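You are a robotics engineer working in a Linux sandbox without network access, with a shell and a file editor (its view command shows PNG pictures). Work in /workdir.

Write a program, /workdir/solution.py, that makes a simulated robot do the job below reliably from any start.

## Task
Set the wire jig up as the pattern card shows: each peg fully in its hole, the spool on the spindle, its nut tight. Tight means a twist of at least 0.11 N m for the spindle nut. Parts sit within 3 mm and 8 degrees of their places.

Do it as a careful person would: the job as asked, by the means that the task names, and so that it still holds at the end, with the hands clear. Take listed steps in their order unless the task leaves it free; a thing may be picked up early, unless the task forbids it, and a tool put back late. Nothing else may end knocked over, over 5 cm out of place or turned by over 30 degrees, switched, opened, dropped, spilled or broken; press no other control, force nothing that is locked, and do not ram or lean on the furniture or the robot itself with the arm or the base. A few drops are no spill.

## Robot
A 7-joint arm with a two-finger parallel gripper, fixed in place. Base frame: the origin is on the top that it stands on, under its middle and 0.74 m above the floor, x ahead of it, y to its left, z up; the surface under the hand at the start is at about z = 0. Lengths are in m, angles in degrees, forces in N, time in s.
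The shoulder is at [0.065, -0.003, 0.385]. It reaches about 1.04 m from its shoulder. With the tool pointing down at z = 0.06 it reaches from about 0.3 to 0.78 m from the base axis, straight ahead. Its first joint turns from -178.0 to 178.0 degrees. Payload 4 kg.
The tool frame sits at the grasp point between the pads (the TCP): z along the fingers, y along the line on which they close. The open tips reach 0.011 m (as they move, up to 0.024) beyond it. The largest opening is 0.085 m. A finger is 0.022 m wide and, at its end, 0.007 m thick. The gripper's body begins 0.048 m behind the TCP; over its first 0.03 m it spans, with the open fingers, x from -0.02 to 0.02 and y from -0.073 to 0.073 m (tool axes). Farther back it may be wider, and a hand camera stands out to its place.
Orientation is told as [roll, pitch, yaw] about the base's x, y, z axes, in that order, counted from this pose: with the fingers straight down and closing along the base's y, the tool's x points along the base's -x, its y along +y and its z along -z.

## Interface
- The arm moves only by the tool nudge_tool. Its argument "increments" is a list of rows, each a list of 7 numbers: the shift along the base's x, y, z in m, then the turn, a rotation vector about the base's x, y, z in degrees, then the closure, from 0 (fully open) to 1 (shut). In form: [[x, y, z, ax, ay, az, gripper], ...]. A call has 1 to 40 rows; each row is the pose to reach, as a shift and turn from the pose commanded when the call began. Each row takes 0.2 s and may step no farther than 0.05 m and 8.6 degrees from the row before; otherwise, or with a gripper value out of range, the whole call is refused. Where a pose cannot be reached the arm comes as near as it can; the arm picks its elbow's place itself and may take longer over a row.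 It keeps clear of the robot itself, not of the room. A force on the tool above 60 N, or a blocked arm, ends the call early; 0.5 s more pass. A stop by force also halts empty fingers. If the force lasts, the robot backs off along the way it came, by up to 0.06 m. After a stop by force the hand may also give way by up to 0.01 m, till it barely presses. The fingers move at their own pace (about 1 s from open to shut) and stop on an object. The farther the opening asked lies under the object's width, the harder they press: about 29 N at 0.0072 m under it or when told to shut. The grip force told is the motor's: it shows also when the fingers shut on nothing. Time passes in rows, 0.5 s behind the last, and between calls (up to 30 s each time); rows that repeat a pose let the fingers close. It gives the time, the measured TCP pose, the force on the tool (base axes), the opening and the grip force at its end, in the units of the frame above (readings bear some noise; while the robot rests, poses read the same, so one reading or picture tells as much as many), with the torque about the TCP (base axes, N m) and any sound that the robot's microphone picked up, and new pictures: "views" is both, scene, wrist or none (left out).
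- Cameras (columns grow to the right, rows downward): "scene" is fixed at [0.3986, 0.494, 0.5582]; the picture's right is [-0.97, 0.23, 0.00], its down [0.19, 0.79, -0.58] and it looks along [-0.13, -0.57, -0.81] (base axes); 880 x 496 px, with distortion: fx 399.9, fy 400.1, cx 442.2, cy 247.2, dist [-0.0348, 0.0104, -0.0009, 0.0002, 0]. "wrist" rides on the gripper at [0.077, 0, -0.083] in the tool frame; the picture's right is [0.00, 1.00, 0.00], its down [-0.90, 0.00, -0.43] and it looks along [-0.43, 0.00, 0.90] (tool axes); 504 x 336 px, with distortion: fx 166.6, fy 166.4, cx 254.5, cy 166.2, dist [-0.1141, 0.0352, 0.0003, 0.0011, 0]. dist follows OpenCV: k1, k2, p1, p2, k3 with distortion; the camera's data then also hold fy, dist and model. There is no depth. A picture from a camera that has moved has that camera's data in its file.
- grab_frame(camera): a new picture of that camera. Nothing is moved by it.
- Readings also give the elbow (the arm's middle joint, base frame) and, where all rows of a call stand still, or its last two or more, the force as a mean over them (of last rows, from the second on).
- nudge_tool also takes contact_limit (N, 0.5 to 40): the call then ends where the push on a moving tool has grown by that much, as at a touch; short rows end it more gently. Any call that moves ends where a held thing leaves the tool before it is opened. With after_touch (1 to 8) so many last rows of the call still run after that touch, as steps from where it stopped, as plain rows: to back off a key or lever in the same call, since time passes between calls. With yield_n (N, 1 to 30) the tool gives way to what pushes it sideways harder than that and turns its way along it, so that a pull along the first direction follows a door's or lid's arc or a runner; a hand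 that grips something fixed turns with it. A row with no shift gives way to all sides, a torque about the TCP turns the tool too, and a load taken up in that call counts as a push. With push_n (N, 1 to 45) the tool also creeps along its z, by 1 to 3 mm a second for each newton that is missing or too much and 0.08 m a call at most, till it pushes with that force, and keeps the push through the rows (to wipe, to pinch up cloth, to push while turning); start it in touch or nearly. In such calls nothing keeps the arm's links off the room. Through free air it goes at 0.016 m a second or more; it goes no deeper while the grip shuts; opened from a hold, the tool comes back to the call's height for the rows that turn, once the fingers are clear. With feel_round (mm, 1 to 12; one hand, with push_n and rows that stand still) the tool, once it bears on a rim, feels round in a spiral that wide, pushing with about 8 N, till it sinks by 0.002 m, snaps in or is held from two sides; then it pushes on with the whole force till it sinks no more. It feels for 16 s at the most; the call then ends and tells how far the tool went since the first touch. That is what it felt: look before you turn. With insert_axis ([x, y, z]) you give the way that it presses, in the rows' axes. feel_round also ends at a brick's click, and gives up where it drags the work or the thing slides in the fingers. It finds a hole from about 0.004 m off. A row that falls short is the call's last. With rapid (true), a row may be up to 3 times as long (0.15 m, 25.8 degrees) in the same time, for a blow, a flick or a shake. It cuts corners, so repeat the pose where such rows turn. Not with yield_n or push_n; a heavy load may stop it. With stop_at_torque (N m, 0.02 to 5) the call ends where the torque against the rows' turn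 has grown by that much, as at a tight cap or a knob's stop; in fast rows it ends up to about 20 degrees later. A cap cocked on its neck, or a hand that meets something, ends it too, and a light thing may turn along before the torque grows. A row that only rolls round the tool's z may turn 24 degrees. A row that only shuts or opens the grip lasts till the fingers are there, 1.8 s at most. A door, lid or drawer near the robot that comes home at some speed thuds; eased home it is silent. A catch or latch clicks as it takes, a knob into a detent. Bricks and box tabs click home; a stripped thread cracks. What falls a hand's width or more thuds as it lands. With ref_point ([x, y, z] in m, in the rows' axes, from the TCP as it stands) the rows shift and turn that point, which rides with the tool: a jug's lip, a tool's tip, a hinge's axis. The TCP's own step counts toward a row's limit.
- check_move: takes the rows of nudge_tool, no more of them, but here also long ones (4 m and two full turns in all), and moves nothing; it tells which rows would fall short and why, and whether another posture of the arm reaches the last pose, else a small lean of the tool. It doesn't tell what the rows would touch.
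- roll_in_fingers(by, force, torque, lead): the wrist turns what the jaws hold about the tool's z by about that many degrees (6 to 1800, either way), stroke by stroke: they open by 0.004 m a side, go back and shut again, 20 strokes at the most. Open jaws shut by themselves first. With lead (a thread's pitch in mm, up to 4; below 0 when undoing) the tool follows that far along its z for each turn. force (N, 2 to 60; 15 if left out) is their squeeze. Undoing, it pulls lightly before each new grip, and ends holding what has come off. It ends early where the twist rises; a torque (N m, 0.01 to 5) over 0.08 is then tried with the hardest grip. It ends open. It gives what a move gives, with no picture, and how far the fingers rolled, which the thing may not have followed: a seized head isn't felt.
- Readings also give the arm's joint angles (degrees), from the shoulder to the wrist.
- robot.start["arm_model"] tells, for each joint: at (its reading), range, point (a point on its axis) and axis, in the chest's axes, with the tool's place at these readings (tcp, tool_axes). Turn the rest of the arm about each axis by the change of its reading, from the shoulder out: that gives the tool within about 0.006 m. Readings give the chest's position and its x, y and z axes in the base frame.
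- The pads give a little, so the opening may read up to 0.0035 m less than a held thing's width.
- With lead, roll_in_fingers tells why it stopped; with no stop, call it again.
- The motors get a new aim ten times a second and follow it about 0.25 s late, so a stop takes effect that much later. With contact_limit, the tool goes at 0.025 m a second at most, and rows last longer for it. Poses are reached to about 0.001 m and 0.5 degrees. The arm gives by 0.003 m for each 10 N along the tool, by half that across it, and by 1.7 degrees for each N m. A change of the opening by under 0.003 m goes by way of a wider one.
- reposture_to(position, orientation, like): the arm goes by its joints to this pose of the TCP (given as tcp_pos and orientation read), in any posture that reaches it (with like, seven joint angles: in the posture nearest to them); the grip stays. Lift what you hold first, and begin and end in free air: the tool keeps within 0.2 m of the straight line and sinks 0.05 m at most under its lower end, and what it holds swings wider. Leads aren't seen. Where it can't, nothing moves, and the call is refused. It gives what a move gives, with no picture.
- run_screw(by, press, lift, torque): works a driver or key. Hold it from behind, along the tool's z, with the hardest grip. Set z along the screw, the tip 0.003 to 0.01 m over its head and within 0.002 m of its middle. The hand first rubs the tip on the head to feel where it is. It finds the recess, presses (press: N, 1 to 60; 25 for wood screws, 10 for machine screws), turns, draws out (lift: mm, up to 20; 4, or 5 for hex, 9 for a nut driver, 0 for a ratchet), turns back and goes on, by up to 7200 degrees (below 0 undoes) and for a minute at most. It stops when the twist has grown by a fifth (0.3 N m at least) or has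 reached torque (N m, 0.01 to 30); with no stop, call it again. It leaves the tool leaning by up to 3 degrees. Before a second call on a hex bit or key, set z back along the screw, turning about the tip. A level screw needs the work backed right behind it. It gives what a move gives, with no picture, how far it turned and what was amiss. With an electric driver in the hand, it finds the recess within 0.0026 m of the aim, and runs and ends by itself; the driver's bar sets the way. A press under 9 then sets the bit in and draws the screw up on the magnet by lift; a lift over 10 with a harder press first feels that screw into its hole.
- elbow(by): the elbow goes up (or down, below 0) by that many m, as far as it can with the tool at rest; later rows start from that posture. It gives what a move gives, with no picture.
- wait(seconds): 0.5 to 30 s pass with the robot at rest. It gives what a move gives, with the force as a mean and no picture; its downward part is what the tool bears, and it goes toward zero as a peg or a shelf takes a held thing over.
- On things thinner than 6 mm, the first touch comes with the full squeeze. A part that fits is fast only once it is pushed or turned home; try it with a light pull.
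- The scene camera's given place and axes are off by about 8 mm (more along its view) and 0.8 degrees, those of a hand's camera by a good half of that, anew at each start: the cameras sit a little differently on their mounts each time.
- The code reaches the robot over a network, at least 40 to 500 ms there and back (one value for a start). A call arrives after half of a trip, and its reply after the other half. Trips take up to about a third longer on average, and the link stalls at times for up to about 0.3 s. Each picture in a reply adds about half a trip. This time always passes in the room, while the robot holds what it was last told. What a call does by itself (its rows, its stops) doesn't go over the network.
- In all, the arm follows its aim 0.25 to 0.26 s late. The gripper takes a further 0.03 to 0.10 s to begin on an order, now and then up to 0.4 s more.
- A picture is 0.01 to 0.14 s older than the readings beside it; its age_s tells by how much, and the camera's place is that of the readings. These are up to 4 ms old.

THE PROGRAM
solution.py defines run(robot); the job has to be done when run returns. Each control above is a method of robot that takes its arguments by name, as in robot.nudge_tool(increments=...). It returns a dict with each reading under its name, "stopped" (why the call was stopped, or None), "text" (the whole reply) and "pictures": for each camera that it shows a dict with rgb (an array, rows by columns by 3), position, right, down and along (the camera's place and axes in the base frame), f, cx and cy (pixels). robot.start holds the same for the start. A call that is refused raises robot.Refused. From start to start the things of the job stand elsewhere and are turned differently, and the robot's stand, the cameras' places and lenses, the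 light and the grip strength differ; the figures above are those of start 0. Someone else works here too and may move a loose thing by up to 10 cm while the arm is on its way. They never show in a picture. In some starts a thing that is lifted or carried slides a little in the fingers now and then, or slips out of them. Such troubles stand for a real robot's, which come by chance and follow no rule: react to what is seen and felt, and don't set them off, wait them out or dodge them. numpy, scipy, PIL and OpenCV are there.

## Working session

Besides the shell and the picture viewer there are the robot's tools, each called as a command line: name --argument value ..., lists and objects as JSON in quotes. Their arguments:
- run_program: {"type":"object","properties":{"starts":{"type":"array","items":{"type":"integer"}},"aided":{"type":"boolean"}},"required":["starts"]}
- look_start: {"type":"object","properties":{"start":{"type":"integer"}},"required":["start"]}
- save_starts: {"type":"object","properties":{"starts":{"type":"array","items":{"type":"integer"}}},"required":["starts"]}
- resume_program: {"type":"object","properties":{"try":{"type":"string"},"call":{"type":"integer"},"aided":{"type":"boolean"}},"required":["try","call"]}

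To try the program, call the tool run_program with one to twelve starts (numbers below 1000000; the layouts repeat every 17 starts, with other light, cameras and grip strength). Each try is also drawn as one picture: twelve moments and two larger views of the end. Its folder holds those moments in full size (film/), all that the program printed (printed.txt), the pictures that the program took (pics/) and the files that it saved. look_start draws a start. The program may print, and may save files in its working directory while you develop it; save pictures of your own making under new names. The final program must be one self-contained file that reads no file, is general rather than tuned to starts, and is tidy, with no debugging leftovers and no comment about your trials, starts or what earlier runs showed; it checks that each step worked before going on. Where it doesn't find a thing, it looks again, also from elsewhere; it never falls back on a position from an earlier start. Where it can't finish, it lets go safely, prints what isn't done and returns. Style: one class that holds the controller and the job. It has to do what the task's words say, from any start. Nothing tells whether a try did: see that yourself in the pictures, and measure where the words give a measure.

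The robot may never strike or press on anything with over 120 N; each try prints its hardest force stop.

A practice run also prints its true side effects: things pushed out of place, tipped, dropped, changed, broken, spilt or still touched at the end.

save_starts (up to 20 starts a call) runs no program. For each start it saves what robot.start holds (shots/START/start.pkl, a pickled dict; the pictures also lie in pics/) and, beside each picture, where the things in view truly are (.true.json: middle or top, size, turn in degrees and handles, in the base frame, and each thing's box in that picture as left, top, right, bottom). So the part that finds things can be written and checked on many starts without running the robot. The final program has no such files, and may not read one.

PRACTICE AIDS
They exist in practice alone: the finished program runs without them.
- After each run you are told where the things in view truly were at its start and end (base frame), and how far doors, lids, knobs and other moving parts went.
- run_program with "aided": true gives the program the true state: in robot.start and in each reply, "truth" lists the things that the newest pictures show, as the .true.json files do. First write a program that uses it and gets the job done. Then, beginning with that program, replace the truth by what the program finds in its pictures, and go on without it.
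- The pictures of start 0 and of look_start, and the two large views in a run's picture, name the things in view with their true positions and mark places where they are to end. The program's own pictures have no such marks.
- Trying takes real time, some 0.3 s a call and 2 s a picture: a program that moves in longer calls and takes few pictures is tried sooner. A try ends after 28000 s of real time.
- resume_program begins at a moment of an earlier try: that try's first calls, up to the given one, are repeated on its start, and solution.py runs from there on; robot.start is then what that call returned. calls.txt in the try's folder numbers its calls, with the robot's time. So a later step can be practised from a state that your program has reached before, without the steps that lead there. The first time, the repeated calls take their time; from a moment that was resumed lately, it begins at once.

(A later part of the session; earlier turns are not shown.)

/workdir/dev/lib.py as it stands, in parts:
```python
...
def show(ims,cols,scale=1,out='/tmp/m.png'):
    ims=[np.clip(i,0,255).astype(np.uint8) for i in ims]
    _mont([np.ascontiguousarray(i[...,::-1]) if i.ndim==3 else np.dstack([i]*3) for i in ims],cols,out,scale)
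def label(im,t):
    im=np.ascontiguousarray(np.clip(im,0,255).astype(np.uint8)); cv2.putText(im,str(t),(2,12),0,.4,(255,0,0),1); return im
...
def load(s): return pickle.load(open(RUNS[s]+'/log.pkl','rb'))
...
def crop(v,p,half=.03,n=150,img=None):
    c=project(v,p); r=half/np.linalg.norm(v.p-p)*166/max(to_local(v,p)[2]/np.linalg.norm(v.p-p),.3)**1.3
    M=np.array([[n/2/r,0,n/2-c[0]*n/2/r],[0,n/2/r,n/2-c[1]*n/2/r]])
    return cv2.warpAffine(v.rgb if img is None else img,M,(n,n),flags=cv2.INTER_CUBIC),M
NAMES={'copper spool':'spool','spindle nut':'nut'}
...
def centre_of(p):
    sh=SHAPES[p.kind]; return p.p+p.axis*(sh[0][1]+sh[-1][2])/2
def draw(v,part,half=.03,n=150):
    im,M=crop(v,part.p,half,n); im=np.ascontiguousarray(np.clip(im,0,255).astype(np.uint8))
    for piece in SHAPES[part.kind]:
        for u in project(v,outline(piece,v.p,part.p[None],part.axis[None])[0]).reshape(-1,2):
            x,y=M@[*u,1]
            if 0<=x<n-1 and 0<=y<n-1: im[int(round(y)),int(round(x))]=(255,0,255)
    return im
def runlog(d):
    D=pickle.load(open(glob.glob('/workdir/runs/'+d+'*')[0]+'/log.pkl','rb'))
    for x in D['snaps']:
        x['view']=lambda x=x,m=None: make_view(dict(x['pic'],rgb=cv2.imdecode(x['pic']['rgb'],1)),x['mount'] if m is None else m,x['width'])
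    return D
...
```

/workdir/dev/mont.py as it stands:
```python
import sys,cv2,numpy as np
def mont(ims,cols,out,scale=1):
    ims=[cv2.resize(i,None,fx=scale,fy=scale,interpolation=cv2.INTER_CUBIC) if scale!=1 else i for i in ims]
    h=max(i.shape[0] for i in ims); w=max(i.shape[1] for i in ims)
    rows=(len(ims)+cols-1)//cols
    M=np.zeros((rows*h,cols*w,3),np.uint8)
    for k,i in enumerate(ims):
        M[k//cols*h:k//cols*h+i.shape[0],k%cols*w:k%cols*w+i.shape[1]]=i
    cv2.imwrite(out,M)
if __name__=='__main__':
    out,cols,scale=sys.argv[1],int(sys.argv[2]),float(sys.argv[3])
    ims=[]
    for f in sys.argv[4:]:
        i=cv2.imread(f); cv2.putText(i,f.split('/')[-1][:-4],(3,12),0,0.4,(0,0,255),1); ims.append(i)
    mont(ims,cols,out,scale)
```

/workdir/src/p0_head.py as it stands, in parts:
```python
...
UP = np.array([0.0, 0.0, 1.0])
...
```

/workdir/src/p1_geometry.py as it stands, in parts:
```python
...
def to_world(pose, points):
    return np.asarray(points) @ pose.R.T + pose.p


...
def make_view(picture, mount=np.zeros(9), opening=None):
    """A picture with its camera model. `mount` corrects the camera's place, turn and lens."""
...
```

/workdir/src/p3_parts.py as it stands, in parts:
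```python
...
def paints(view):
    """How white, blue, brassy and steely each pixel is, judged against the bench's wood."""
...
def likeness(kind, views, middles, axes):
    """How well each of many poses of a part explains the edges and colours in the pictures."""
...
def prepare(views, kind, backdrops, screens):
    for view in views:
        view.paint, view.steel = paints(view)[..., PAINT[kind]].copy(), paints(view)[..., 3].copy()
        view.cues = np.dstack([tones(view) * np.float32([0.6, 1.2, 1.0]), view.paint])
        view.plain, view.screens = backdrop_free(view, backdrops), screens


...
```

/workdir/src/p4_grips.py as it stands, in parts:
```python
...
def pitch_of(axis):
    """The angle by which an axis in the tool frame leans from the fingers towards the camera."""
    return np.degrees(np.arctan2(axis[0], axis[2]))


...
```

```bash
cd /workdir; for d in runs/011* runs/012*; do echo == $d; grep -E 'in hand|< pick|!|insert False|press_home False' $d/log.txt | awk '/< pick/{p=$0; next} /in hand/{ s=$0; gsub(/[\[\]\/]/," ",s); n=split(s,a," "); e=sqrt(a[n-5]^2+a[n-4]^2+a[n-3]^2); dt=a[n]-a[n-1]; if(e>2.0||dt>4||dt<-4){print p, $0}; next} {print}' | sed 's/  */ /g'; echo "snaps in hand: $(grep -c 'in hand' $d/log.txt) picks: $(grep -c '< pick' $d/log.txt) feel: $(grep -c feel_round $d/log.txt) unwind $(grep -c '> unwind' $d/log.txt) $(tail -1 $d/log.txt)"; done
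```

```text
== runs/011_start51
 ! pick no way to the large former
snaps in hand: 12 picks: 12 feel: 2 unwind 3 END 1066.8 1440
== runs/012_start53
 ! read_pattern the pattern card could not be read
 ! find_fixtures the pattern card could not be read
snaps in hand: 0 picks: 0 feel: 0 unwind 1 END 32.9 79
== runs/012_start54
 ! read_pattern the pattern card could not be read
 ! find_fixtures the pattern card could not be read
snaps in hand: 0 picks: 0 feel: 0 unwind 1 END 51.5 83
== runs/012_start56
 < pick None held [-0.1 0. 15.4] pitch 0 w 0.0197 13s snap 33 in hand err [ 1.1 -0.5 2.3] tilt 0/1
 < pick None held [-0.1 0. 15.4] pitch 0 w 0.0197 13s snap 34 in hand err [ 0.8 -0.8 2.4] tilt 0/1
 < pick None held [ 1.3 0. 12.5] pitch 0 w 0.0537 15s snap 74 in hand err [0.3 0.4 9.3] tilt 0/2
 < pick None held [ 1.3 0. 12.5] pitch 0 w 0.0537 15s snap 75 in hand err [-0.2 1.6 8.6] tilt 0/2
 < pick None held [ 1.3 0. 12.5] pitch 0 w 0.0537 15s snap 76 in hand err [-0.3 0.6 8.8] tilt 0/4
 < pick None held [ 1.3 0. 12.5] pitch 0 w 0.0537 15s snap 77 in hand err [-0.1 0.7 8.8] tilt 0/4
 < pick None held [ 1.3 0. 12.5] pitch 0 w 0.0537 15s snap 78 in hand err [-0.1 1.6 9.7] tilt 0/2
 < pick None held [ 1.3 0. 12.5] pitch 0 w 0.0537 15s snap 79 in hand err [0. 1. 9.8] tilt 0/2
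 < insert False 146s
 ! touch the spool left the fingers
 ! set_down the spool left the fingers
 ! pick the nut left the fingers
snaps in hand: 21 picks: 13 feel: 6 unwind 3 END 1146.2 1749
== runs/012_start57
snaps in hand: 12 picks: 12 feel: 3 unwind 1 END 996.7 1578
== runs/012_start58
snaps in hand: 12 picks: 12 feel: 0 unwind 1 END 1011.6 1462
== runs/012_start59
 ! read_pattern the pattern card could not be read
 ! find_fixtures the pattern card could not be read
snaps in hand: 0 picks: 0 feel: 0 unwind 1 END 37.9 103
== runs/012_start60
 < pick None held [-2.5 0. 18.9] pitch -55 w 0.0274 21s snap 27 in hand err [ 1. -0.9 2.2] tilt 4/5
 < pick None held [-2.5 0. 18.9] pitch -55 w 0.0274 21s snap 28 in hand err [ 0.3 -0.3 2.2] tilt 41/41
 < pick None held [-0.1 0. 12.4] pitch 10 w 0.0527 20s snap 90 in hand err [-0. 1. -0.5] tilt 4/9
snaps in hand: 12 picks: 14 feel: 7 unwind 2 END 1248.6 1864
== runs/012_start61
 < pick None held [-0.2 0. 13.3] pitch 0 w 0.0538 17s snap 87 in hand err [-0.5 -1.9 -0.4] tilt 0/0
snaps in hand: 13 picks: 13 feel: 3 unwind 1 END 1019.5 1527
== runs/012_start62
 < insert False 19s
snaps in hand: 12 picks: 16 feel: 7 unwind 9 END 1155.5 1777
== runs/012_start64
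 < pick None held [-4.3 0. 18.2] pitch 20 w 0.0196 18s snap 23 in hand err [ 0.2 -0.7 -0.2] tilt 0/5
snaps in hand: 12 picks: 15 feel: 2 unwind 2 END 1053.2 1574
== runs/012_start65
 ! pick the large former is no longer where it was
 ! bring the large former left the fingers
 ! insert the large former left the fingers
snaps in hand: 13 picks: 17 feel: 1 unwind 3 END 1205.0 1776
== runs/012_start67
snaps in hand: 15 picks: 12 feel: 7 unwind 1 END 1102.5 1609
```

```bash
cd /workdir; cat > dev/brief.sh <<'E'
#!/bin/bash
# condensed log
grep -v -E '^ *> (touch|bring|locate_jig|plan_pick|press_home|unwind)|elbow \{|snap [0-9]+$|< (bring|locate_jig|plan_pick|unwind|press_home True|insert True)|> inspect' $1/log.txt | sed -e 's/q \[[^]]*\]//' -e 's/  */ /g' -e 's/; the commanded pose is now the measured one//' -e "s/('mean force'[^)]*)//" -e 's/stopped in row 3: it sank and bears again, or is held from two sides/SANK/' -e 's/the tool went since the first touch/went/'| cut -c1-${2:-150}
E
chmod +x dev/brief.sh; dev/brief.sh runs/012_start62 | grep -v -E '< touch (-|0.000|0.00[45])|seen_at'
```

```text
 > find_fixtures @0/0
 * reposture_to {} [503.8 248.4 380.5] F [0.4, 0.8, 0.1] None
 > search_jig . @12/23
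 < search_jig None [484.8 233.3 31.3] [ 3.8 -3.9 -3.8] 9s
 > read_pattern @12/32
 < read_pattern . 42s
 > calibrate @24/74
 < calibrate None [480.7 237.6 33.4] [-0.4 0.4 -1.6][-1.9 -6.2 -3.6 0. -0.6 0.1 -0.5 -1.4 -1.4] 55s
 < find_fixtures None ['bD3', 'bD5', 'lB3', 'lF3', 'mB6', 'mF6', 'bD7', 'bC1', 'bE1', 'sle', 'nle'] 140s
 > survey @51/140
 < survey None s0.80 m0.74 l0.70 m0.70 b0.70 b0.69 l0.68 n0.66 b0.62 b0.59 b0.55 54s
 < inspect medium former[844.6 198.3 10. ] 0.93 err [0.1 0.4 0. ] tilt 90/90 18s
 > pick medium former[844.6 198.3 10. ] 0.93 medium former[-1. 0. 19.] 0.00 @97/223
 < pick None held [-1.8 0. 18.8] pitch -110 w 0.0196 17s
 > set_down @117/240
 < touch 0.0061 F [0.6, 0.5, -0.9] 5s
 < inspect medium former[371.3 375.5 10. ] 0.86 err [0.5 0.8 0. ] tilt 90/90 14s
 > pick medium former[371.3 375.5 10. ] 0.86 medium former[ 0. 0. 21.] 0.00 @137/267
 < pick None held [-0.6 0. 21. ] pitch -55 w 0.0197 12s
 > insert medium former in B6 @150/279
 * reposture_to {} [490.6 243.9 380.1] F [-0.4, 0.4, 0.6] None
 * reposture_to {} [441.1 286.6 219.8] F [0.1, -0.5, 0.1] None
 snap 27 in hand err [-0.2 0.6 0.9] tilt 0/0
 < touch 0.0156 F [0.2, 0.9, 0.9] 4s
 * nudge_tool {'feel_round': 3} [440.3 286.8 56.9] F [0.6, -0.7, 0.5] SANK  ('went', [-0.0011, -0.0011, -0.0111]) ('stopped in row 3', 'it sank and be
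 < inspect large former[751.9 316.1 21. ] 0.82 err [-0.1 0.1 -0.5] tilt 0/0 20s
 > pick large former[751.9 316.1 21. ] 0.82 large former[ 0. 0. 16.5] 0.00 @202/353
 < pick None held [ 0.2 0. 16.3] pitch 10 w 0.0275 12s
 > insert large former in B3 @215/366
 snap 32 in hand err [-0. 0.2 0. ] tilt 1/1
 < touch 0.0141 F [-0.1, -0.9, -0.4] 5s
 * nudge_tool {'feel_round': 3} [513.1 264.3 60.2] F [0.2, 0.1, 0.6] SANK  ('went', [-0.0012, -0.0004, -0.0095]) ('stopped in row 3', 'it sank and bea
 * reposture_to {} [490.6 244.1 380. ] F [0.1, -0.7, 0.1] None
 * reposture_to {} [491. 243.9 379.8] F [-0.4, -0.3, 0.5] None
 < inspect medium former[767.6 -4.7 10. ] 0.84 err [-0.9 1. 0. ] tilt 90/90 38s
 > pick medium former[767.6 -4.7 10. ] 0.84 medium former[-4. 0. 19.] 0.00 @267/441
 < pick None held [-4.3 0. 19.9] pitch 90 w 0.0197 17s
 > set_down @286/458
 * reposture_to {} [490.5 244.1 380.3] F [-0.7, -1.0, 0.4] None
 < inspect medium former[372.2 376.1 10. ] 0.91 err [0.6 0.5 0. ] tilt 90/90 17s
 > pick medium former[372.2 376.1 10. ] 0.91 medium former[-3. 0. 20.] 0.00 @314/500
 < pick None held [-3.1 0. 19.5] pitch 30 w 0.0195 14s
 > insert medium former in F6 @329/514
 < insert False 19s
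 > set_down @343/533
 < touch 0.0062 F [0.0, -0.2, 0.4] 4s
 * reposture_to {} [350.3 365.2 219.7] F [-0.1, 1.0, 0.5] None
 < inspect medium former[370.6 374.8 10. ] 0.90 err [-0.1 0.3 0. ] tilt 90/90 24s
 > pick medium former[370.6 374.8 10. ] 0.90 medium former[-3. 0. 20.] 0.00 @373/571
 < pick None held [-2.8 0. 20.7] pitch 30 w 0.0196 14s
 > insert medium former in F6 @388/585
 snap 45 in hand err [ 0.4 -0.6 0.6] tilt 0/0
 < touch 0.0163 F [0.4, -1.4, 0.5] 4s
 * nudge_tool {'feel_round': 3} [442.6 212.9 61.8] F [-0.5, -0.5, 0.1] SANK  ('went', [0.0002, -0.0005, -0.01]) ('stopped in row 3', 'it sank and bear
 < inspect brass peg[782.1 38.6 6. ] 1.08 err [-0.3 0.1 0. ] tilt 90/90 20s
 > pick brass peg[782.1 38.6 6. ] 1.08 brass peg[ 0. 0. 20.2] 0.00 @426/641
 < pick None held [ 0.2 0. 21.5] pitch -90 w 0.0120 18s
 > set_down @448/659
 < touch 0.0063 F [0.0, -0.5, -0.2] 4s
 < inspect brass peg[371.7 375.8 4.6] 0.96 err [-0.2 1.6 -1.3] tilt 91/90 14s
 > pick brass peg[371.7 375.8 4.6] 0.96 brass peg[ 0. 0. 21.2] 0.00 @471/693
 < pick None held [-0.7 0. 21.6] pitch -90 w 0.0115 27s
 > set_down @489/720
 < inspect brass peg[373.2 374.6 6. ] 0.95 err [0.3 0.4 0. ] tilt 90/90 17s
 > pick brass peg[373.2 374.6 6. ] 0.95 brass peg[-1. 0. 26.2] 0.00 @507/750
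 < pick None held [-2.2 0. 26.3] pitch 55 w 0.0120 20s
 > insert brass peg in D5 @529/770
 snap 58 in hand err [ 0.5 -0.3 1.8] tilt 0/2
 < touch 0.0155 F [0.3, -0.7, 0.8] 5s
 * nudge_tool {'feel_round': 3} [475.9 226.8 56.7] F [3.3, 0.2, 7.0] None  ('went', [-0.0008, -0.0004, -0.0013])
 < inspect brass peg[627.3 49.7 21. ] 0.78 err [ 0.3 0.7 -0.5] tilt 0/0 20s
 > pick brass peg[627.3 49.7 21. ] 0.78 brass peg[ 0. 0. 17.2] 0.00 @591/879
 < pick None held [ 0.3 0. 16.8] pitch -10 w 0.0119 15s
 > insert brass peg in D3 @609/895
 snap 63 in hand err [-0.5 1. -0.1] tilt 1/1
 < inspect large former[696.8 253.6 33. ] 0.96 err [-0.2 0.6 -0.5] tilt 0/0 19s
 > pick large former[696.8 253.6 33. ] 0.96 large former[ 0. 0. 15.5] 0.00 @639/946
 < pick None held [-0.9 0. 14.2] pitch 0 w 0.0279 14s
 > insert large former in F3 @656/960
 snap 68 in hand err [-0.2 0.2 -0.4] tilt 0/1
 < touch 0.0137 F [-0.4, 0.0, -0.2] 5s
 * nudge_tool {'feel_round': 3} [485.3 192.9 57.9] F [4.8, -6.2, 9.2] None  ('went', [-0.0012, 0.0004, -0.0002])
 < inspect brass peg[635.3 314.8 21. ] 0.93 err [ 0.3 -0.2 -0.5] tilt 0/0 22s
 > pick brass peg[635.3 314.8 21. ] 0.93 brass peg[ 0. 0. 16.2] 0.00 @704/1051
 < pick None held [-0.5 0. 16.2] pitch 0 w 0.0116 17s
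 > insert brass peg in D7 @724/1068
 snap 73 in hand err [ 0.3 -0.6 0. ] tilt 0/0
 < inspect brass peg[632. 135.4 23.6] 0.85 err [ 0.9 1. -0.4] tilt 57/60 35s
 > pick brass peg[632. 135.4 23.6] 0.85 brass peg[ 2. 0. 18.2] 0.00 @758/1146
 < pick None held [ 2.2 0. 18.9] pitch -30 w 0.0114 16s
 > insert brass peg in C1 @776/1163
 snap 78 in hand err [-0.4 -0.4 -0.6] tilt 0/4
 < touch 0.0150 F [0.3, 0.0, 1.3] 4s
 * nudge_tool {'feel_round': 3} [542.4 245.8 60.6] F [0.9, -1.0, 0.5] SANK  ('went', [-0.0019, -0.002, -0.0087]) ('stopped in row 3', 'it sank and bea
 < touch 0.0060 F [-0.7, -0.9, 0.8] 5s
 < inspect brass peg[657.7 185.9 23. ] 0.97 err [-0.2 -0.3 -0.7] tilt 60/60 26s
 > pick brass peg[657.7 185.9 23. ] 0.97 brass peg[ 4. 0. 18.2] 0.00 @811/1239
 < pick None held [ 3.3 0. 18.5] pitch -30 w 0.0119 20s
 > insert brass peg in E1 @834/1259
 snap 83 in hand err [-0.2 -1.5 -0.6] tilt 0/0
 snap 84 in hand err [-0.5 -0.2 -0.1] tilt 30/30
 < touch 0.0065 F [0.0, -0.8, 0.2] 6s
 < inspect spool[267.6 89.2 23. ] 1.16 err [0.6 1.2 0. ] tilt 0/0 20s
 > pick spool[267.6 89.2 23. ] 1.16 spool[ 0. 0. 12.8] 0.00 @874/1326
 < pick None held [ 0.6 0. 12.9] pitch 10 w 0.0527 19s
 > insert spool on the spindle @893/1345
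 snap 89 in hand err [0.1 0.2 0.2] tilt 0/0
 < touch 0.0267 F [1.7, -2.2, -1.0] 6s
 * nudge_tool {'feel_round': 3} [460.6 124.7 45.2] F [1.2, -1.3, -0.6] SANK  ('went', [-0.0001, 0.0, -0.0007]) ('stopped in row 3', 'it sank and bears
 < touch 0.0071 F [0.6, -0.1, 1.2] 4s
 < inspect nut[237.9 201.1 21. ] 1.10 err [-0.1 1.1 0. ] tilt 0/0 22s
 > pick nut[237.9 201.1 21. ] 1.10 nut[ 0. 0. 19.7] 0.00 @942/1436
 < pick None held [ 0. 0. 19.4] pitch 0 w 0.0247 16s
 > insert nut tight on the spindle @959/1451
 snap 94 in hand err [0.1 0.9 0.1] tilt 1/1
 < touch 0.0104 F [3.0, 0.6, -2.7] 5s
 > screw_down @970/1467
 * roll_in_fingers {'by': 1800} [459. 122.5 78.2] F [-0.6, -0.8, -0.2] None  ('fingers rolled', 1030.0) ('strokes', 6)
 * roll_in_fingers {'by': 1800} [459.6 122.5 76.2] F [-0.1, -0.4, -0.3] None  ('fingers rolled', 900.0) ('strokes', 6)
 * roll_in_fingers {'by': 1800} [458.6 122.7 75.8] F [-1.3, -0.3, -0.2] the twist at the wrist rose to the torque asked for  ('fingers rolled', 219.0)
 < screw_down True 299s
 > recover @1153/1775
END 1155.5 1777
```

```bash
cd /workdir; for s in 60 67; do dev/brief.sh runs/012_start$s | grep -v -E '< touch (-|0.000|0.00[45])|seen_at|> pick|reposture|roll_in'; done
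```

```text
 > find_fixtures @0/0
 > search_jig . @15/25
 < search_jig None [386.2 300.4 50.1] [-5. 1.1 14.7] 2s
 > read_pattern @15/27
 < read_pattern . 26s
 > calibrate @27/53
 < calibrate None [390.9 300.3 34.8] [-0.3 1. -0.8][ 1. -6. 15.6 0. 0.1 0.2 -0.1 -1. -0.7] 66s
 < find_fixtures None ['lC3', 'bE3', 'bE5', 'mC6', 'bD1', 'bE7', 'lG3', 'bF1', 'mG6', 'sle', 'nle'] 134s
 > survey @57/134
 < survey None n0.82 l0.81 m0.78 s0.76 m0.75 b0.74 b0.72 b0.68 l0.66 b0.64 b0.56 66s
 < inspect large former[359. 56.9 10. ] 0.65 err [-0. 0.9 -0.5] tilt 180/180 36s
 < pick None held [ 1.7 0. 19.5] pitch -140 w 0.0276 25s
 > set_down @154/265
 < touch 0.0065 F [-0.2, -0.2, 0.5] 4s
 < inspect large former[261.2 428.1 14. ] 0.86 err [0.5 0.7 0. ] tilt 90/90 19s
 < pick None held [-2.5 0. 18.9] pitch -55 w 0.0274 21s
 > insert large former in C3 @207/321
 snap 27 in hand err [ 1. -0.9 2.2] tilt 4/5
 snap 28 in hand err [ 0.3 -0.3 2.2] tilt 41/41
 < touch 0.0167 F [-0.5, 1.1, 0.1] 4s
 * nudge_tool {'feel_round': 3} [382. 277.6 60. ] F [-0.3, 0.3, 2.2] SANK  ('went', [0.0019, -0.0034, -0.0106]) ('stopped in row 3', 'it sank and bear
 < inspect medium former[629.8 342.3 21. ] 0.86 err [-0.2 0.3 -0.5] tilt 0/0 21s
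 < pick None held [ 0.3 0. 16.1] pitch 0 w 0.0199 17s
 > insert medium former in C6 @280/413
 snap 33 in hand err [-0.4 -0.2 0.4] tilt 4/4
 < touch 0.0025 F [-0.6, -0.3, 4.7] 5s
 < inspect medium former[713.6 328.3 21. ] 0.87 err [-0.4 0.3 -0.5] tilt 0/0 24s
 < pick None held [ 0.2 0. 17.1] pitch -10 w 0.0196 19s
 > insert medium former in G6 @337/488
 snap 38 in hand err [ 0. -0.1 0. ] tilt 5/5
 < touch 0.0135 F [-0.6, -1.2, -0.2] 6s
 * nudge_tool {'feel_round': 3} [442.9 350.2 58.1] F [4.3, -3.3, 7.5] None  ('went', [-0.0012, 0.0005, 0.0001])
 < inspect brass peg[398.1 107.9 21. ] 0.91 err [ 0.1 0.9 -0.5] tilt 0/0 21s
 < pick None held [-0.3 0. 17.5] pitch 0 w 0.0119 14s
 > insert brass peg in E3 @413/595
 snap 43 in hand err [-0.2 0.4 0.7] tilt 4/4
 < touch 0.0145 F [0.1, -0.9, 0.0] 5s
 * nudge_tool {'feel_round': 3} [376. 325. 60.9] F [-0.4, -0.4, -0.4] SANK  ('went', [0.0003, -0.0015, 0.0004]) ('stopped in row 3', 'it sank and bear
 < inspect brass peg[769.6 248.7 21. ] 0.88 err [-0.4 0.7 -0.5] tilt 0/0 17s
 < pick None held [ 0.4 0. 16.8] pitch -10 w 0.0120 14s
 > insert brass peg in E5 @478/674
 snap 48 in hand err [ 0.6 -0.2 1.3] tilt 5/4
 < touch 0.0138 F [0.1, 0.0, 0.1] 5s
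 * nudge_tool {'feel_round': 3} [413.1 314.8 60.1] F [-0.3, 0.0, -0.7] SANK  ('went', [0.0007, -0.0011, 0.0002]) ('stopped in row 3', 'it sank and bea
 < inspect brass peg[610.8 248.8 33. ] 0.97 err [-0.2 0.8 -0.5] tilt 0/0 34s
 < pick None held [-0.2 0. 18.1] pitch -10 w 0.0120 15s
 > insert brass peg in D1 @540/772
 snap 53 in hand err [-0.1 1.2 -0.3] tilt 5/4
 < touch 0.0038 F [-0.8, 0.0, -0.6] 6s
 < inspect brass peg[740.7 156.6 21. ] 0.90 err [-0.3 0.6 -0.5] tilt 0/0 34s
 < pick None held [ 0.6 0. 17.4] pitch 0 w 0.0120 23s
 > insert brass peg in E7 @616/884
 snap 61 in hand err [-0.3 -0.2 1.3] tilt 4/5
 < touch 0.0133 F [-0.5, -1.2, 0.1] 5s
 * nudge_tool {'feel_round': 3} [453.6 309. 61.7] F [0.9, 2.4, 0.5] SANK  ('went', [-0.0011, -0.0013, 0.0003]) ('stopped in row 3', 'it sank and bears
 < inspect brass peg[515.2 173.7 33. ] 0.84 err [ 0.2 0.7 -0.5] tilt 0/0 20s
 < pick None held [ 0.3 0. 16.4] pitch 0 w 0.0121 18s
 > insert brass peg in F1 @682/981
 snap 66 in hand err [-0.8 0.1 -0.8] tilt 5/5
 < touch 0.0134 F [-0.5, 0.6, -0.9] 5s
 * nudge_tool {'feel_round': 3} [341.2 353.5 57.2] F [-0.7, 0.4, 0.7] SANK  ('went', [-0.0003, -0.0013, 0.0002]) ('stopped in row 3', 'it sank and bea
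 > survey @715/1039
 < survey None n0.82 l0.78 s0.74 51s
 < inspect large former[391.6 161.5 22. ] 1.16 err [-0.4 0.5 -0.5] tilt 180/180 33s
 < pick None held [ 4. 0. 18.5] pitch -125 w 0.0272 29s
 > set_down @801/1159
 < touch 0.0090 F [-0.8, 0.8, 1.1] 5s
 < inspect large former[260.8 425.6 14. ] 0.89 err [-0.5 1.1 0. ] tilt 90/90 28s
 < pick None held [-1.8 0. 18.5] pitch -55 w 0.0277 20s
 > insert large former in G3 @862/1249
 snap 85 in hand err [-0. 0.7 0.2] tilt 4/4
 < inspect spool[242.7 326.7 18.5] 1.04 err [-0.3 0.7 -0.5] tilt 13/17 23s
 < pick None held [-0.1 0. 12.4] pitch 10 w 0.0527 20s
 > insert spool on the spindle @925/1341
 snap 90 in hand err [-0. 1. -0.5] tilt 4/9
 < touch 0.0140 F [0.7, 0.8, -1.0] 10s
 * nudge_tool {'feel_round': 3} [394.6 416.8 38.2] F [-0.4, 0.2, 0.6] SANK  ('went', [-0.0003, -0.0012, -0.0055]) ('stopped in row 3', 'it sank and be
 < touch 0.0063 F [0.1, -0.6, 1.0] 5s
 < inspect nut[196.3 121.2 21. ] 1.18 err [0.3 0.2 0. ] tilt 0/0 29s
 < pick None held [ 4.8 0. 19.1] pitch 20 w 0.0243 22s
 > set_down @996/1449
 < touch 0.0063 F [0.4, 0.2, 0.6] 6s
 < inspect nut[260. 425. 9.] 1.16 err [-0. 1. -0.] tilt 0/0 20s
 < pick None held [-0.5 0. 19.4] pitch 0 w 0.0244 16s
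 > insert nut tight on the spindle @1039/1501
 snap 99 in hand err [-0.6 0.6 0.3] tilt 5/5
 < touch 0.0102 F [0.0, -0.4, 0.4] 6s
 > screw_down @1050/1519
 < screw_down True 331s
 > recover @1246/1862
END 1248.6 1864
 > find_fixtures @0/0
 > search_jig . @16/34
 < search_jig None [607.5 237.7 30.5] [-2. 1.4 -4.6] 10s
 > read_pattern @16/44
 < read_pattern . 63s
 > calibrate @44/107
 < calibrate None [610.1 235.6 33.9] [ 0.6 -0.6 -1. ][ 2.9 0.3 -1.4 -0.2 -0.5 -0.3 -0.4 -1. -1.2] 43s
 < find_fixtures None ['bD3', 'bD5', 'lB3', 'lF3', 'mB6', 'mF6', 'bD7', 'bC1', 'bE1', 'sle', 'nle'] 161s
 > survey @72/161
 < survey None n0.84 l0.80 m0.80 m0.78 l0.76 b0.75 s0.68 b0.68 b0.55 b0.52 b0.43 46s
 < inspect large former[338.2 323.3 33. ] 1.00 err [ 0.2 -0.7 -0.5] tilt 0/0 18s
 < pick None held [-0. 0. 16.1] pitch 0 w 0.0276 16s
 > insert large former in B3 @138/241
 snap 24 in hand err [-0.1 -0.9 0. ] tilt 0/1
 < touch 0.0135 F [0.2, 0.4, 0.9] 5s
 * nudge_tool {'feel_round': 3} [569.2 254.7 60. ] F [-0.5, -0.3, 0.4] SANK  ('went', [-0.0008, -0.0009, 0.0001]) ('stopped in row 3', 'it sank and be
 < inspect medium former[293.7 165.5 21. ] 0.80 err [-0.3 -0.5 -0.5] tilt 0/0 17s
 < pick None held [-0.3 0. 17.5] pitch 0 w 0.0197 13s
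 > insert medium former in B6 @195/309
 snap 29 in hand err [-0.4 -1.2 -0.1] tilt 0/0
 < touch 0.0150 F [-1.2, 0.9, -0.8] 4s
 * nudge_tool {'feel_round': 3} [570. 195.4 61.4] F [-0.1, 0.0, -0.5] SANK  ('went', [-0.0005, -0.0005, -0.0097]) ('stopped in row 3', 'it sank and be
 < inspect brass peg[303. 351.6 21. ] 0.89 err [ 0. -0.4 -0.5] tilt 0/0 19s
 < pick None held [ 0.4 0. 14.9] pitch 0 w 0.0121 13s
 > insert brass peg in D3 @250/374
 snap 34 in hand err [0.7 0.4 0.5] tilt 0/0
 < touch 0.0037 F [0.1, -0.4, 1.0] 6s
 < inspect medium former[500. 85.9 21. ] 0.77 err [ 0. -0.1 -0.5] tilt 0/0 16s
 < pick None held [ 0.6 0. 14.4] pitch 0 w 0.0195 13s
 > insert medium former in F6 @298/432
 snap 39 in hand err [ 0.5 -1.2 -0.5] tilt 0/1
 < touch 0.0039 F [0.4, 0.3, 0.4] 7s
 < inspect brass peg[586. 98.5 21. ] 1.02 err [-0. -0.5 -0.5] tilt 0/0 24s
 < pick None held [ 0.7 0. 16.9] pitch 0 w 0.0122 15s
 > insert brass peg in D5 @369/520
 snap 47 in hand err [-0.3 -0.6 -0.8] tilt 0/1
 < inspect brass peg[255.8 240.5 21. ] 0.90 err [-0.2 -0.5 -0.5] tilt 0/0 18s
 < pick None held [ 1.4 0. 16. ] pitch 0 w 0.0121 15s
 > insert brass peg in D7 @420/580
 snap 52 in hand err [ 0.2 -1.2 0.9] tilt 0/1
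 < touch 0.0065 F [-1.2, -0.7, -1.3] 5s
 < inspect brass peg[289.7 238.1 6. ] 1.15 err [ 0.2 -0.6 0. ] tilt 90/90 19s
 < pick None held [-0.6 0. 19.6] pitch 90 w 0.0116 14s
 > set_down @478/641
 < touch 0.0064 F [0.4, -0.1, -0.2] 4s
 < inspect brass peg[550.8 57.3 6. ] 1.12 err [ 0.5 -0.5 0. ] tilt 90/90 31s
 < pick None held [-3.5 0. 25.3] pitch 40 w 0.0121 14s
 > insert brass peg in C1 @521/702
 snap 61 in hand err [-0.2 -0.5 -0.7] tilt 0/2
 < touch 0.0130 F [0.3, 0.4, -0.6] 6s
 * nudge_tool {'feel_round': 3} [583.3 278.3 59.8] F [5.2, -3.2, 7.5] None  ('went', [-0.0025, -0.0003, -0.001])
 < inspect brass peg[404.1 258.9 33. ] 0.81 err [ 0.1 -0.1 -0.5] tilt 0/0 26s
 < pick None held [ 4.6 0. 15.4] pitch 0 w 0.0119 15s
 > insert brass peg in E1 @604/832
 snap 66 in hand err [-0.4 -0.3 -0.3] tilt 0/0
 < touch 0.0138 F [-1.5, 0.2, 1.1] 5s
 * nudge_tool {'feel_round': 3} [630.8 299.8 59.5] F [0.2, 0.9, -0.2] SANK  ('went', [-0.0008, -0.0009, 0.0001]) ('stopped in row 3', 'it sank and bea
 > survey @637/883
 < survey None n0.80 l0.76 s0.67 54s
 < inspect large former[348.1 47.1 14. ] 0.83 err [-0.1 0.3 0. ] tilt 90/90 25s
 < pick None held [-0.1 0. 17.1] pitch -45 w 0.0278 21s
 > insert large former in F3 @721/988
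 snap 81 in hand err [0.2 0.3 0.7] tilt 0/1
 snap 82 in hand err [0.3 0.5 0.4] tilt 45/45
 < touch 0.0142 F [-0.8, 0.5, 0.7] 4s
 * nudge_tool {'feel_round': 3} [637.7 249.8 58. ] F [1.0, 0.3, 0.6] SANK  ('went', [-0.0021, 0.0, -0.0004]) ('stopped in row 3', 'it sank and bears a
 < inspect spool[874.1 342.1 20.2] 1.09 err [ 0.1 -0.9 0.2] tilt 17/20 29s
 < pick None held [-7.3 0. 13.3] pitch -40 w 0.0539 19s
 > insert spool on the spindle @807/1133
 snap 87 in hand err [-1.1 0.5 0.2] tilt 0/3
 snap 88 in hand err [-1.1 0.1 1. ] tilt 48/51
 < touch 0.0282 F [-0.3, 1.4, -0.5] 7s
 * nudge_tool {'feel_round': 3} [721.3 255.6 57. ] F [-0.3, -1.0, 0.4] SANK  ('went', [-0.0022, 0.0008, -0.015]) ('stopped in row 3', 'it sank and bea
 snap 89 in hand err [-1.3 -0.8 0.3] tilt 0/4
 snap 90 in hand err [-0.6 -0.2 0.5] tilt 49/52
 < touch 0.0269 F [-1.6, 1.3, -0.1] 7s
 * nudge_tool {'feel_round': 5} [721.4 254.5 49.2] F [0.4, 0.3, 0.8] SANK  ('went', [-0.0022, -0.0008, -0.0219]) ('stopped in row 3', 'it sank and bea
 < inspect nut[770.4 85.7 9. ] 1.07 err [ 0.4 -0.3 -0. ] tilt 0/0 28s
 < pick None held [ 0.2 0. 20.7] pitch 0 w 0.0240 17s
 > insert nut tight on the spindle @903/1286
 snap 95 in hand err [ 0. -1. 0.] tilt 0/0
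 < touch 0.0101 F [-0.5, 0.9, 0.1] 8s
 > screw_down @914/1305
 < screw_down True 290s
 > recover @1100/1607
END 1102.5 1609
```

```bash
cd /workdir; ls runs/012_start60 runs/012_start60/film; ls runs/012_start60/pics | wc -l; ls runs/012_start60/pics | tail -3; for d in runs/011* runs/012*; do echo $d $(grep '< find_fixtures' $d/log.txt | cut -c22-90); done; tail -5 runs/012_start60/calls.txt | cut -c1-300; du -sh runs; df -h /workdir | tail -1
```

```text
runs/012_start60:
calls.txt
film
film.png
log.pkl
log.txt
pics
printed.txt
solution.py

runs/012_start60/film:
00_0s.png
01_42s.png
02_85s.png
03_142s.png
04_203s.png
05_283s.png
06_366s.png
07_509s.png
08_713s.png
09_897s.png
10_1112s.png
11_1249s.png
204
453_wrist.png
458_wrist.json
458_wrist.png
runs/011_start51 ['bD3', 'bD5', 'lB3', 'lF3', 'mB6', 'mF6', 'bD7', 'bC1', 'bE1', 'sle
runs/012_start53
runs/012_start54
runs/012_start56 ['bD3', 'bD5', 'lB3', 'lF3', 'mB6', 'mF6', 'bD7', 'bC1', 'bE1', 'sle
runs/012_start57 ['bD3', 'bD5', 'lB3', 'lF3', 'mB6', 'mF6', 'bD7', 'bC1', 'bE1', 'sle
runs/012_start58 ['bD3', 'bD5', 'lB3', 'lF3', 'mB6', 'mF6', 'bD7', 'bC1', 'bE1', 'sle
runs/012_start59
runs/012_start60 ['lC3', 'bE3', 'bE5', 'mC6', 'bD1', 'bE7', 'lG3', 'bF1', 'mG6', 'sle
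runs/012_start61 ['bD3', 'bD5', 'lB3', 'lF3', 'mB6', 'mF6', 'bD7', 'bC1', 'bE1', 'sle
runs/012_start62 ['bD3', 'bD5', 'lB3', 'lF3', 'mB6', 'mF6', 'bD7', 'bC1', 'bE1', 'sle
runs/012_start64 ['bD3', 'bD5', 'lB3', 'lF3', 'mB6', 'mF6', 'bD7', 'bC1', 'bE1', 'sle
runs/012_start65 ['bD3', 'bD5', 'lB3', 'lF3', 'mB6', 'mF6', 'bD7', 'bC1', 'bE1', 'sle
runs/012_start67 ['bD3', 'bD5', 'lB3', 'lF3', 'mB6', 'mF6', 'bD7', 'bC1', 'bE1', 'sle
414 1238.8 s nudge_tool
415 1243.9 s nudge_tool
416 1245.5 s nudge_tool
417 1246.8 s nudge_tool
418 1248.6 s nudge_tool
1.3G	runs
/dev/vda        252G  3.1G   79G   4% /
```

```bash
cd /workdir; cat > /tmp/a.py <<'E'
exec(open('/workdir/dev/lib.py').read())
ims=[]; data=[]
for d in sorted(glob.glob('/workdir/runs/01[12]*')):
    D=runlog(d.split('/')[-1])
    for i,x in enumerate(D['snaps']):
        if x['held']:
            h=x['held']; part=Record(kind=h.kind,p=to_world(x['hand'],h.p),axis=x['hand'].R@h.axis)
            T=[t for t in x['truth'] if NAMES.get(t['name'],t['name'])==h.kind]
            t=min(T,key=lambda t:np.linalg.norm(centre_of(part)-t['centre']))
            data.append(dict(run=d[-2:],i=i,pic=x['pic'],mount=x['mount'],width=x['width'],hand=x['hand'],held=h,t=t,jig=x['jig'],stack=x['stack']))
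            if d[-2:] in('56','62') and x['stack'][-1]=='insert':
                v=x['view'](); im=draw(v,part,.04,200); m,_=crop(v,part.p,.04,200,v.free)
                edge=cv2.Canny((m>.5).astype(np.uint8)*255,50,100)>0; im[edge]=(0,255,255)
                ims.append(label(im,'%s/%d p%.0f'%(d[-2:],i,pitch_of(h.axis))))
pickle.dump(data,open('/workdir/dev/held.pkl','wb')); print(len(data),data[0]['t'])
show(ims,9,1)
E
python /tmp/a.py
```

```text
134 {'name': 'large former', 'centre': [0.522, 0.158, 0.081], 'size': [0.028, 0.028, 0.031], 'yaw': -25.0, 'tilt': 1, 'foot_top_z': [0.065, 0.097]}
```

View /tmp/m.png

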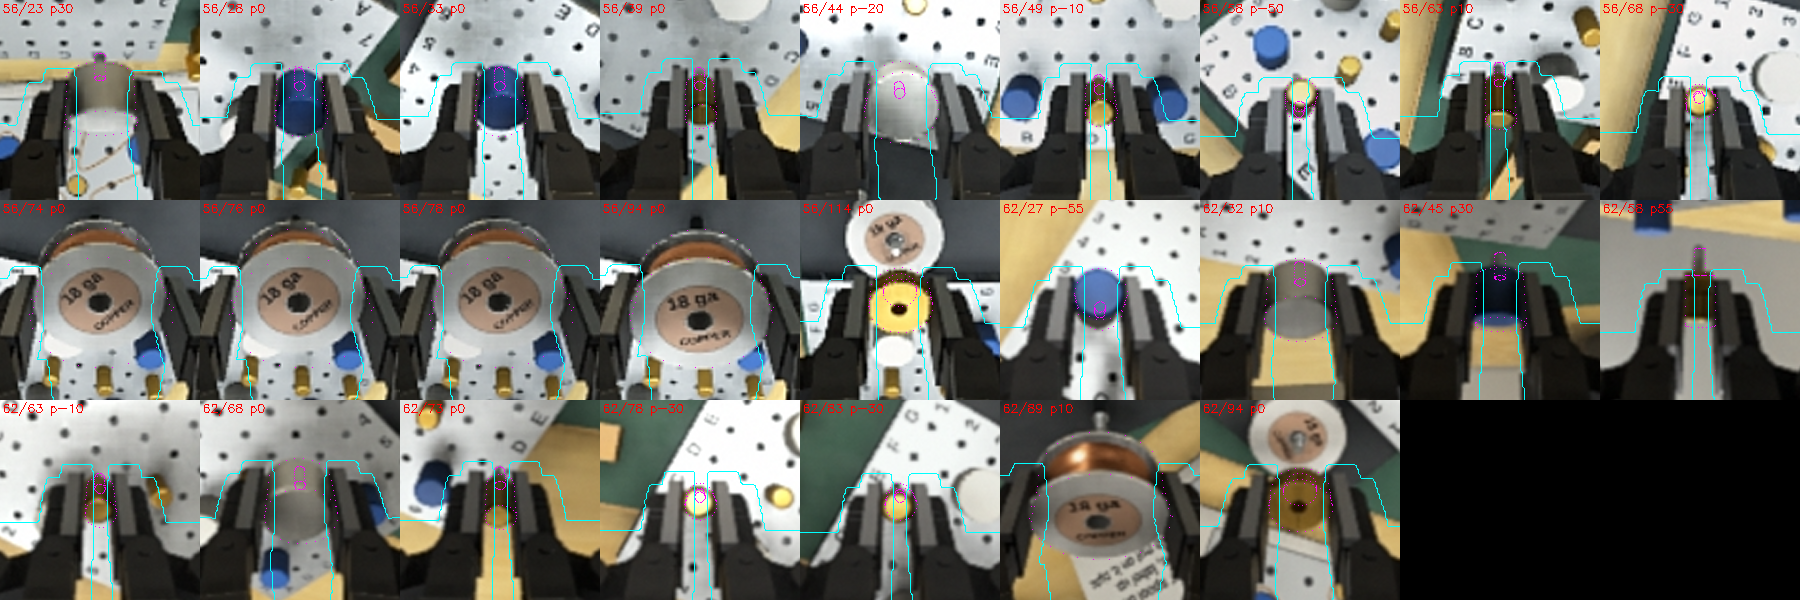

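```bash
cd /workdir; cat > dev/t_held.py <<'E'
exec(open('/workdir/dev/lib.py').read())
data=pickle.load(open('/workdir/dev/held.pkl','rb'))
def slide(part,view,ways):
    view=Record(**vars(view)); view.free=np.ones_like(view.free)
    prepare([view],part.kind,[],[])
    d=np.arange(-.002,.0141,.0005)
    shifts=np.vstack([d[:,None]*w for w in ways]); 
    sc=likeness(part.kind,[view],part.p+shifts,np.tile(part.axis,(len(shifts),1))).reshape(len(ways),-1)
    return d,sc
for x in data:
    if x['stack'][-1]!='insert': continue
    h=x['held']; H=x['hand']; v=make_view(dict(x['pic'],rgb=cv2.imdecode(x['pic']['rgb'],1)),x['mount'],x['width'])
    part=Record(kind=h.kind,p=to_world(H,h.p),axis=H.R@h.axis)
    err=(x['t']['centre']-centre_of(part))@H.R
    d,sc=slide(part,v,[H.R@h.down,-UP])
    near=sc[:,np.abs(d)<.0016].max(); k=np.unravel_index(sc.argmax(),sc.shape)
    if sc.max()-near>.02 or np.linalg.norm(err)>.0018 or near<.4: print(x['run'],x['i'],h.kind[:5],'pitch %4.0f'%pitch_of(h.axis),'true',err*1000,'near %.2f best %.2f way %d d %.1f'%(near,sc.max(),k[0],d[k[1]]*1000))
E
python dev/t_held.py
```

```text
51 48 brass pitch  -45 true [-0.313 -0.847 -0.27 ] near 0.27 best 0.27 way 0 d 0.0
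56 23 large pitch   30 true [ 0.453 -0.169  1.385] near 0.32 best 0.33 way 0 d -2.0
56 33 mediu pitch    0 true [1.173 0.219 2.295] near 0.71 best 0.76 way 0 d 3.5
56 58 brass pitch  -50 true [-0.175  0.353 -0.024] near 0.33 best 0.33 way 0 d 1.0
56 68 brass pitch  -30 true [ 1.163 -0.016 -0.052] near 0.41 best 0.44 way 1 d 7.5
56 74 spool pitch    0 true [0.503 0.064 9.296] near 0.20 best 0.69 way 0 d 11.0
56 76 spool pitch    0 true [ 0.38  -0.467  8.799] near 0.23 best 0.53 way 0 d 11.0
56 78 spool pitch    0 true [ 1.308 -0.865  9.713] near 0.22 best 0.65 way 0 d 12.0
57 62 brass pitch    0 true [0.016 0.324 0.635] near 0.65 best 0.68 way 0 d 3.0
57 77 large pitch   45 true [-0.013  0.254  0.138] near 0.28 best 0.28 way 1 d 0.5
58 24 mediu pitch    0 true [-1.331  0.478 -1.369] near 0.74 best 0.74 way 1 d -1.5
58 29 large pitch    0 true [ 0.057 -0.299  1.201] near 0.28 best 0.30 way 0 d 2.5
58 34 large pitch    0 true [0.283 0.444 0.303] near 0.35 best 0.35 way 1 d 1.5
58 53 brass pitch  -40 true [-0.381 -0.497 -0.21 ] near 0.28 best 0.28 way 1 d 7.5
60 27 large pitch  -55 true [-0.921  0.143  2.406] near 0.30 best 0.34 way 0 d 2.5
60 85 large pitch  -55 true [0.17  0.215 0.699] near 0.35 best 0.35 way 1 d -1.0
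61 27 large pitch  -40 true [ 1.322 -0.132 -0.493] near 0.22 best 0.22 way 1 d 1.0
61 35 mediu pitch  -10 true [ 1.483 -0.102  0.15 ] near 0.68 best 0.71 way 1 d 3.5
61 40 large pitch  -10 true [ 0.582  0.168 -0.08 ] near 0.38 best 0.38 way 0 d 1.5
61 80 mediu pitch   55 true [-0.135 -0.404  0.084] near 0.69 best 0.76 way 0 d 11.5
61 81 mediu pitch   55 true [-0.021 -0.207  0.514] near 0.75 best 0.84 way 0 d 14.0
61 87 spool pitch    0 true [ 1.99  -0.002 -0.404] near 0.99 best 0.99 way 1 d 2.0
62 58 brass pitch   55 true [1.175 0.175 1.45 ] near 0.74 best 0.74 way 1 d 1.5
62 68 large pitch    0 true [ 0.296 -0.082 -0.397] near 0.19 best 0.19 way 0 d 1.5
62 78 brass pitch  -30 true [-0.017 -0.42  -0.742] near 0.27 best 0.27 way 1 d 2.5
62 83 brass pitch  -30 true [-0.966 -0.45  -1.259] near 0.38 best 0.38 way 0 d -0.5
64 23 mediu pitch   20 true [-0.645 -0.326  0.031] near 0.53 best 0.57 way 0 d 9.5
64 42 large pitch   -0 true [-0.208 -0.117 -0.722] near 0.27 best 0.27 way 0 d 0.0
64 71 brass pitch  -40 true [ 0.859 -0.954  0.31 ] near 0.22 best 0.22 way 0 d 1.5
65 66 brass pitch  -45 true [-0.224  0.775 -0.513] near 0.32 best 0.32 way 1 d 1.0
65 114 large pitch   45 true [-0.462  0.448  0.109] near 0.34 best 0.34 way 0 d 0.0
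65 129 nut pitch    0 true [-1.783  0.696 -0.108] near 0.95 best 0.95 way 0 d -1.0
67 81 large pitch  -45 true [-0.722  0.21   0.241] near 0.29 best 0.29 way 0 d -1.0
```

```bash
cd /workdir; dev/brief.sh runs/012_start65 220 | grep -B7 -A9 -E '^ ! (pick|bring)' | head -60; dev/brief.sh runs/011_start51 220 | grep -B8 -A5 -E '^ ! '
```

```text
 < pick None held [ 0.8 0. 15.6] pitch -90 w 0.0271 13s
 > set_down @228/379
 < touch 0.0061 F [0.2, -0.3, -0.5] 5s
 * reposture_to {} [268. 435.5 170.5] F [0.5, 0.0, 0.6] None
 < inspect large former[220.2 424.2 14. ] 0.81 err [-0.3 0.2 0. ] tilt 90/90 16s
 > pick large former[220.2 424.2 14. ] 0.81 large former[ 0. 0. 15.5] 0.00 @246/406
 seen_at -0.17 large former
 ! pick the large former is no longer where it was
 > recover @254/413
 * reposture_to {} [440. 294. 380.1] F [-0.4, -0.2, 0.5] None
 < inspect medium former[730.6 342.1 21. ] 0.90 err [-0.4 0.1 -0.5] tilt 0/0 15s
 > pick medium former[730.6 342.1 21. ] 0.90 medium former[ 0. 0. 17.] 0.00 @286/456
 seen_at 0.71 medium former
 < touch -0.0000 F [0.3, -0.4, 0.0] 3s
 < pick None held [ 0.8 0. 16.9] pitch 10 w 0.0194 14s
 > insert medium former in B6 @300/470
 snap 47 in hand err [-0.8 -0.3 0.1] tilt 0/0
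--
 < inspect large former[166.2 471.9 14. ] 0.87 err [-0.6 0.1 0. ] tilt 90/90 23s
 > pick large former[166.2 471.9 14. ] 0.87 large former[ 0. 0. 17.5] 0.00 @694/986
 seen_at 0.82 large former
 < touch -0.0002 F [0.7, 0.6, 0.4] 3s
 < pick None held [-0.5 0. 17.4] pitch -45 w 0.0275 16s
 > insert large former in F3 @714/1002
 * nudge_tool {} [176.9 477.3 219.4] F [0.5, 0.6, 0.7] stopped in row 4: the held thing left the tool ('stopped in row 4', 'the held thing left the tool; the commanded pose is now the measured one')
 ! bring the large former left the fingers
 ! insert the large former left the fingers
 > recover @719/1009
 > survey @720/1011
 * reposture_to {} [ 81.4 213.4 185.3] F [-0.3, -0.2, 0.4] None
 < survey None s0.73 n0.70 l0.70 l0.46 l0.45 l0.43 l0.43 l0.42 l0.42 l0.42 l0.41 l0.41 l0.41 l0.41 l0.41 l0.41 l0.40 l0.38 l0.37 l0.37 l0.33 l0.32 s0.32 l0.32 l0.31 l0.30 l0.29 s0.28 l0.25 83s
 < inspect large former[162.7 469.5 14. ] 0.90 err [-0. 0.7 0. ] tilt 90/90 39s
 > pick large former[162.7 469.5 14. ] 0.90 large former[ 0. 0. 17.5] 0.00 @784/1150
 seen_at 0.66 large former
 < touch 0.0000 F [0.5, 0.6, -0.6] 3s
 < touch -0.0004 F [0.1, 0.1, 0.5] 4s
 < pick None held [-3.6 0. 19.4] pitch 130 w 0.0277 20s
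 > set_down @512/640
 < touch 0.0066 F [-0.2, -1.0, 1.4] 5s
 < inspect large former[422. 343.4 14. ] 0.78 err [-0.5 0.3 0. ] tilt 90/90 20s
 > pick large former[422. 343.4 14. ] 0.78 large former[-3. 0. 18.5] 0.00 @540/679
 * reposture_to {} [421.2 201.6 380.4] F [0.7, 0.2, -0.5] None
 * reposture_to {} [421.1 201.6 380.3] F [1.5, -1.0, 0.2] None
 ! pick no way to the large former
 > recover @564/700
 < inspect large former[422. 343.8 14. ] 0.94 err [-0.5 0.8 0. ] tilt 90/90 21s
 > pick large former[422. 343.8 14. ] 0.94 large former[-3. 0. 18.5] 0.00 @582/725
 seen_at 0.51 large former
 < touch -0.0005 F [0.2, -0.6, 0.5] 4s
```

```bash
cd /workdir; cat > /tmp/a.py <<'E'
exec(open('/workdir/dev/lib.py').read())
ims=[]
for s in (56,57,61,67):
    D=runlog('012_start%d'%s)
    x=[x for x in D['snaps'] if x['stack'][-1:]==['locate_jig']][-1]
    v=x['view'](); ims+= [label(v.rgb,s),paints(v)[...,:3][...,[2,0,1]]*255]
show(ims,4,.9)
E
python /tmp/a.py
```

```text
(no output)
```

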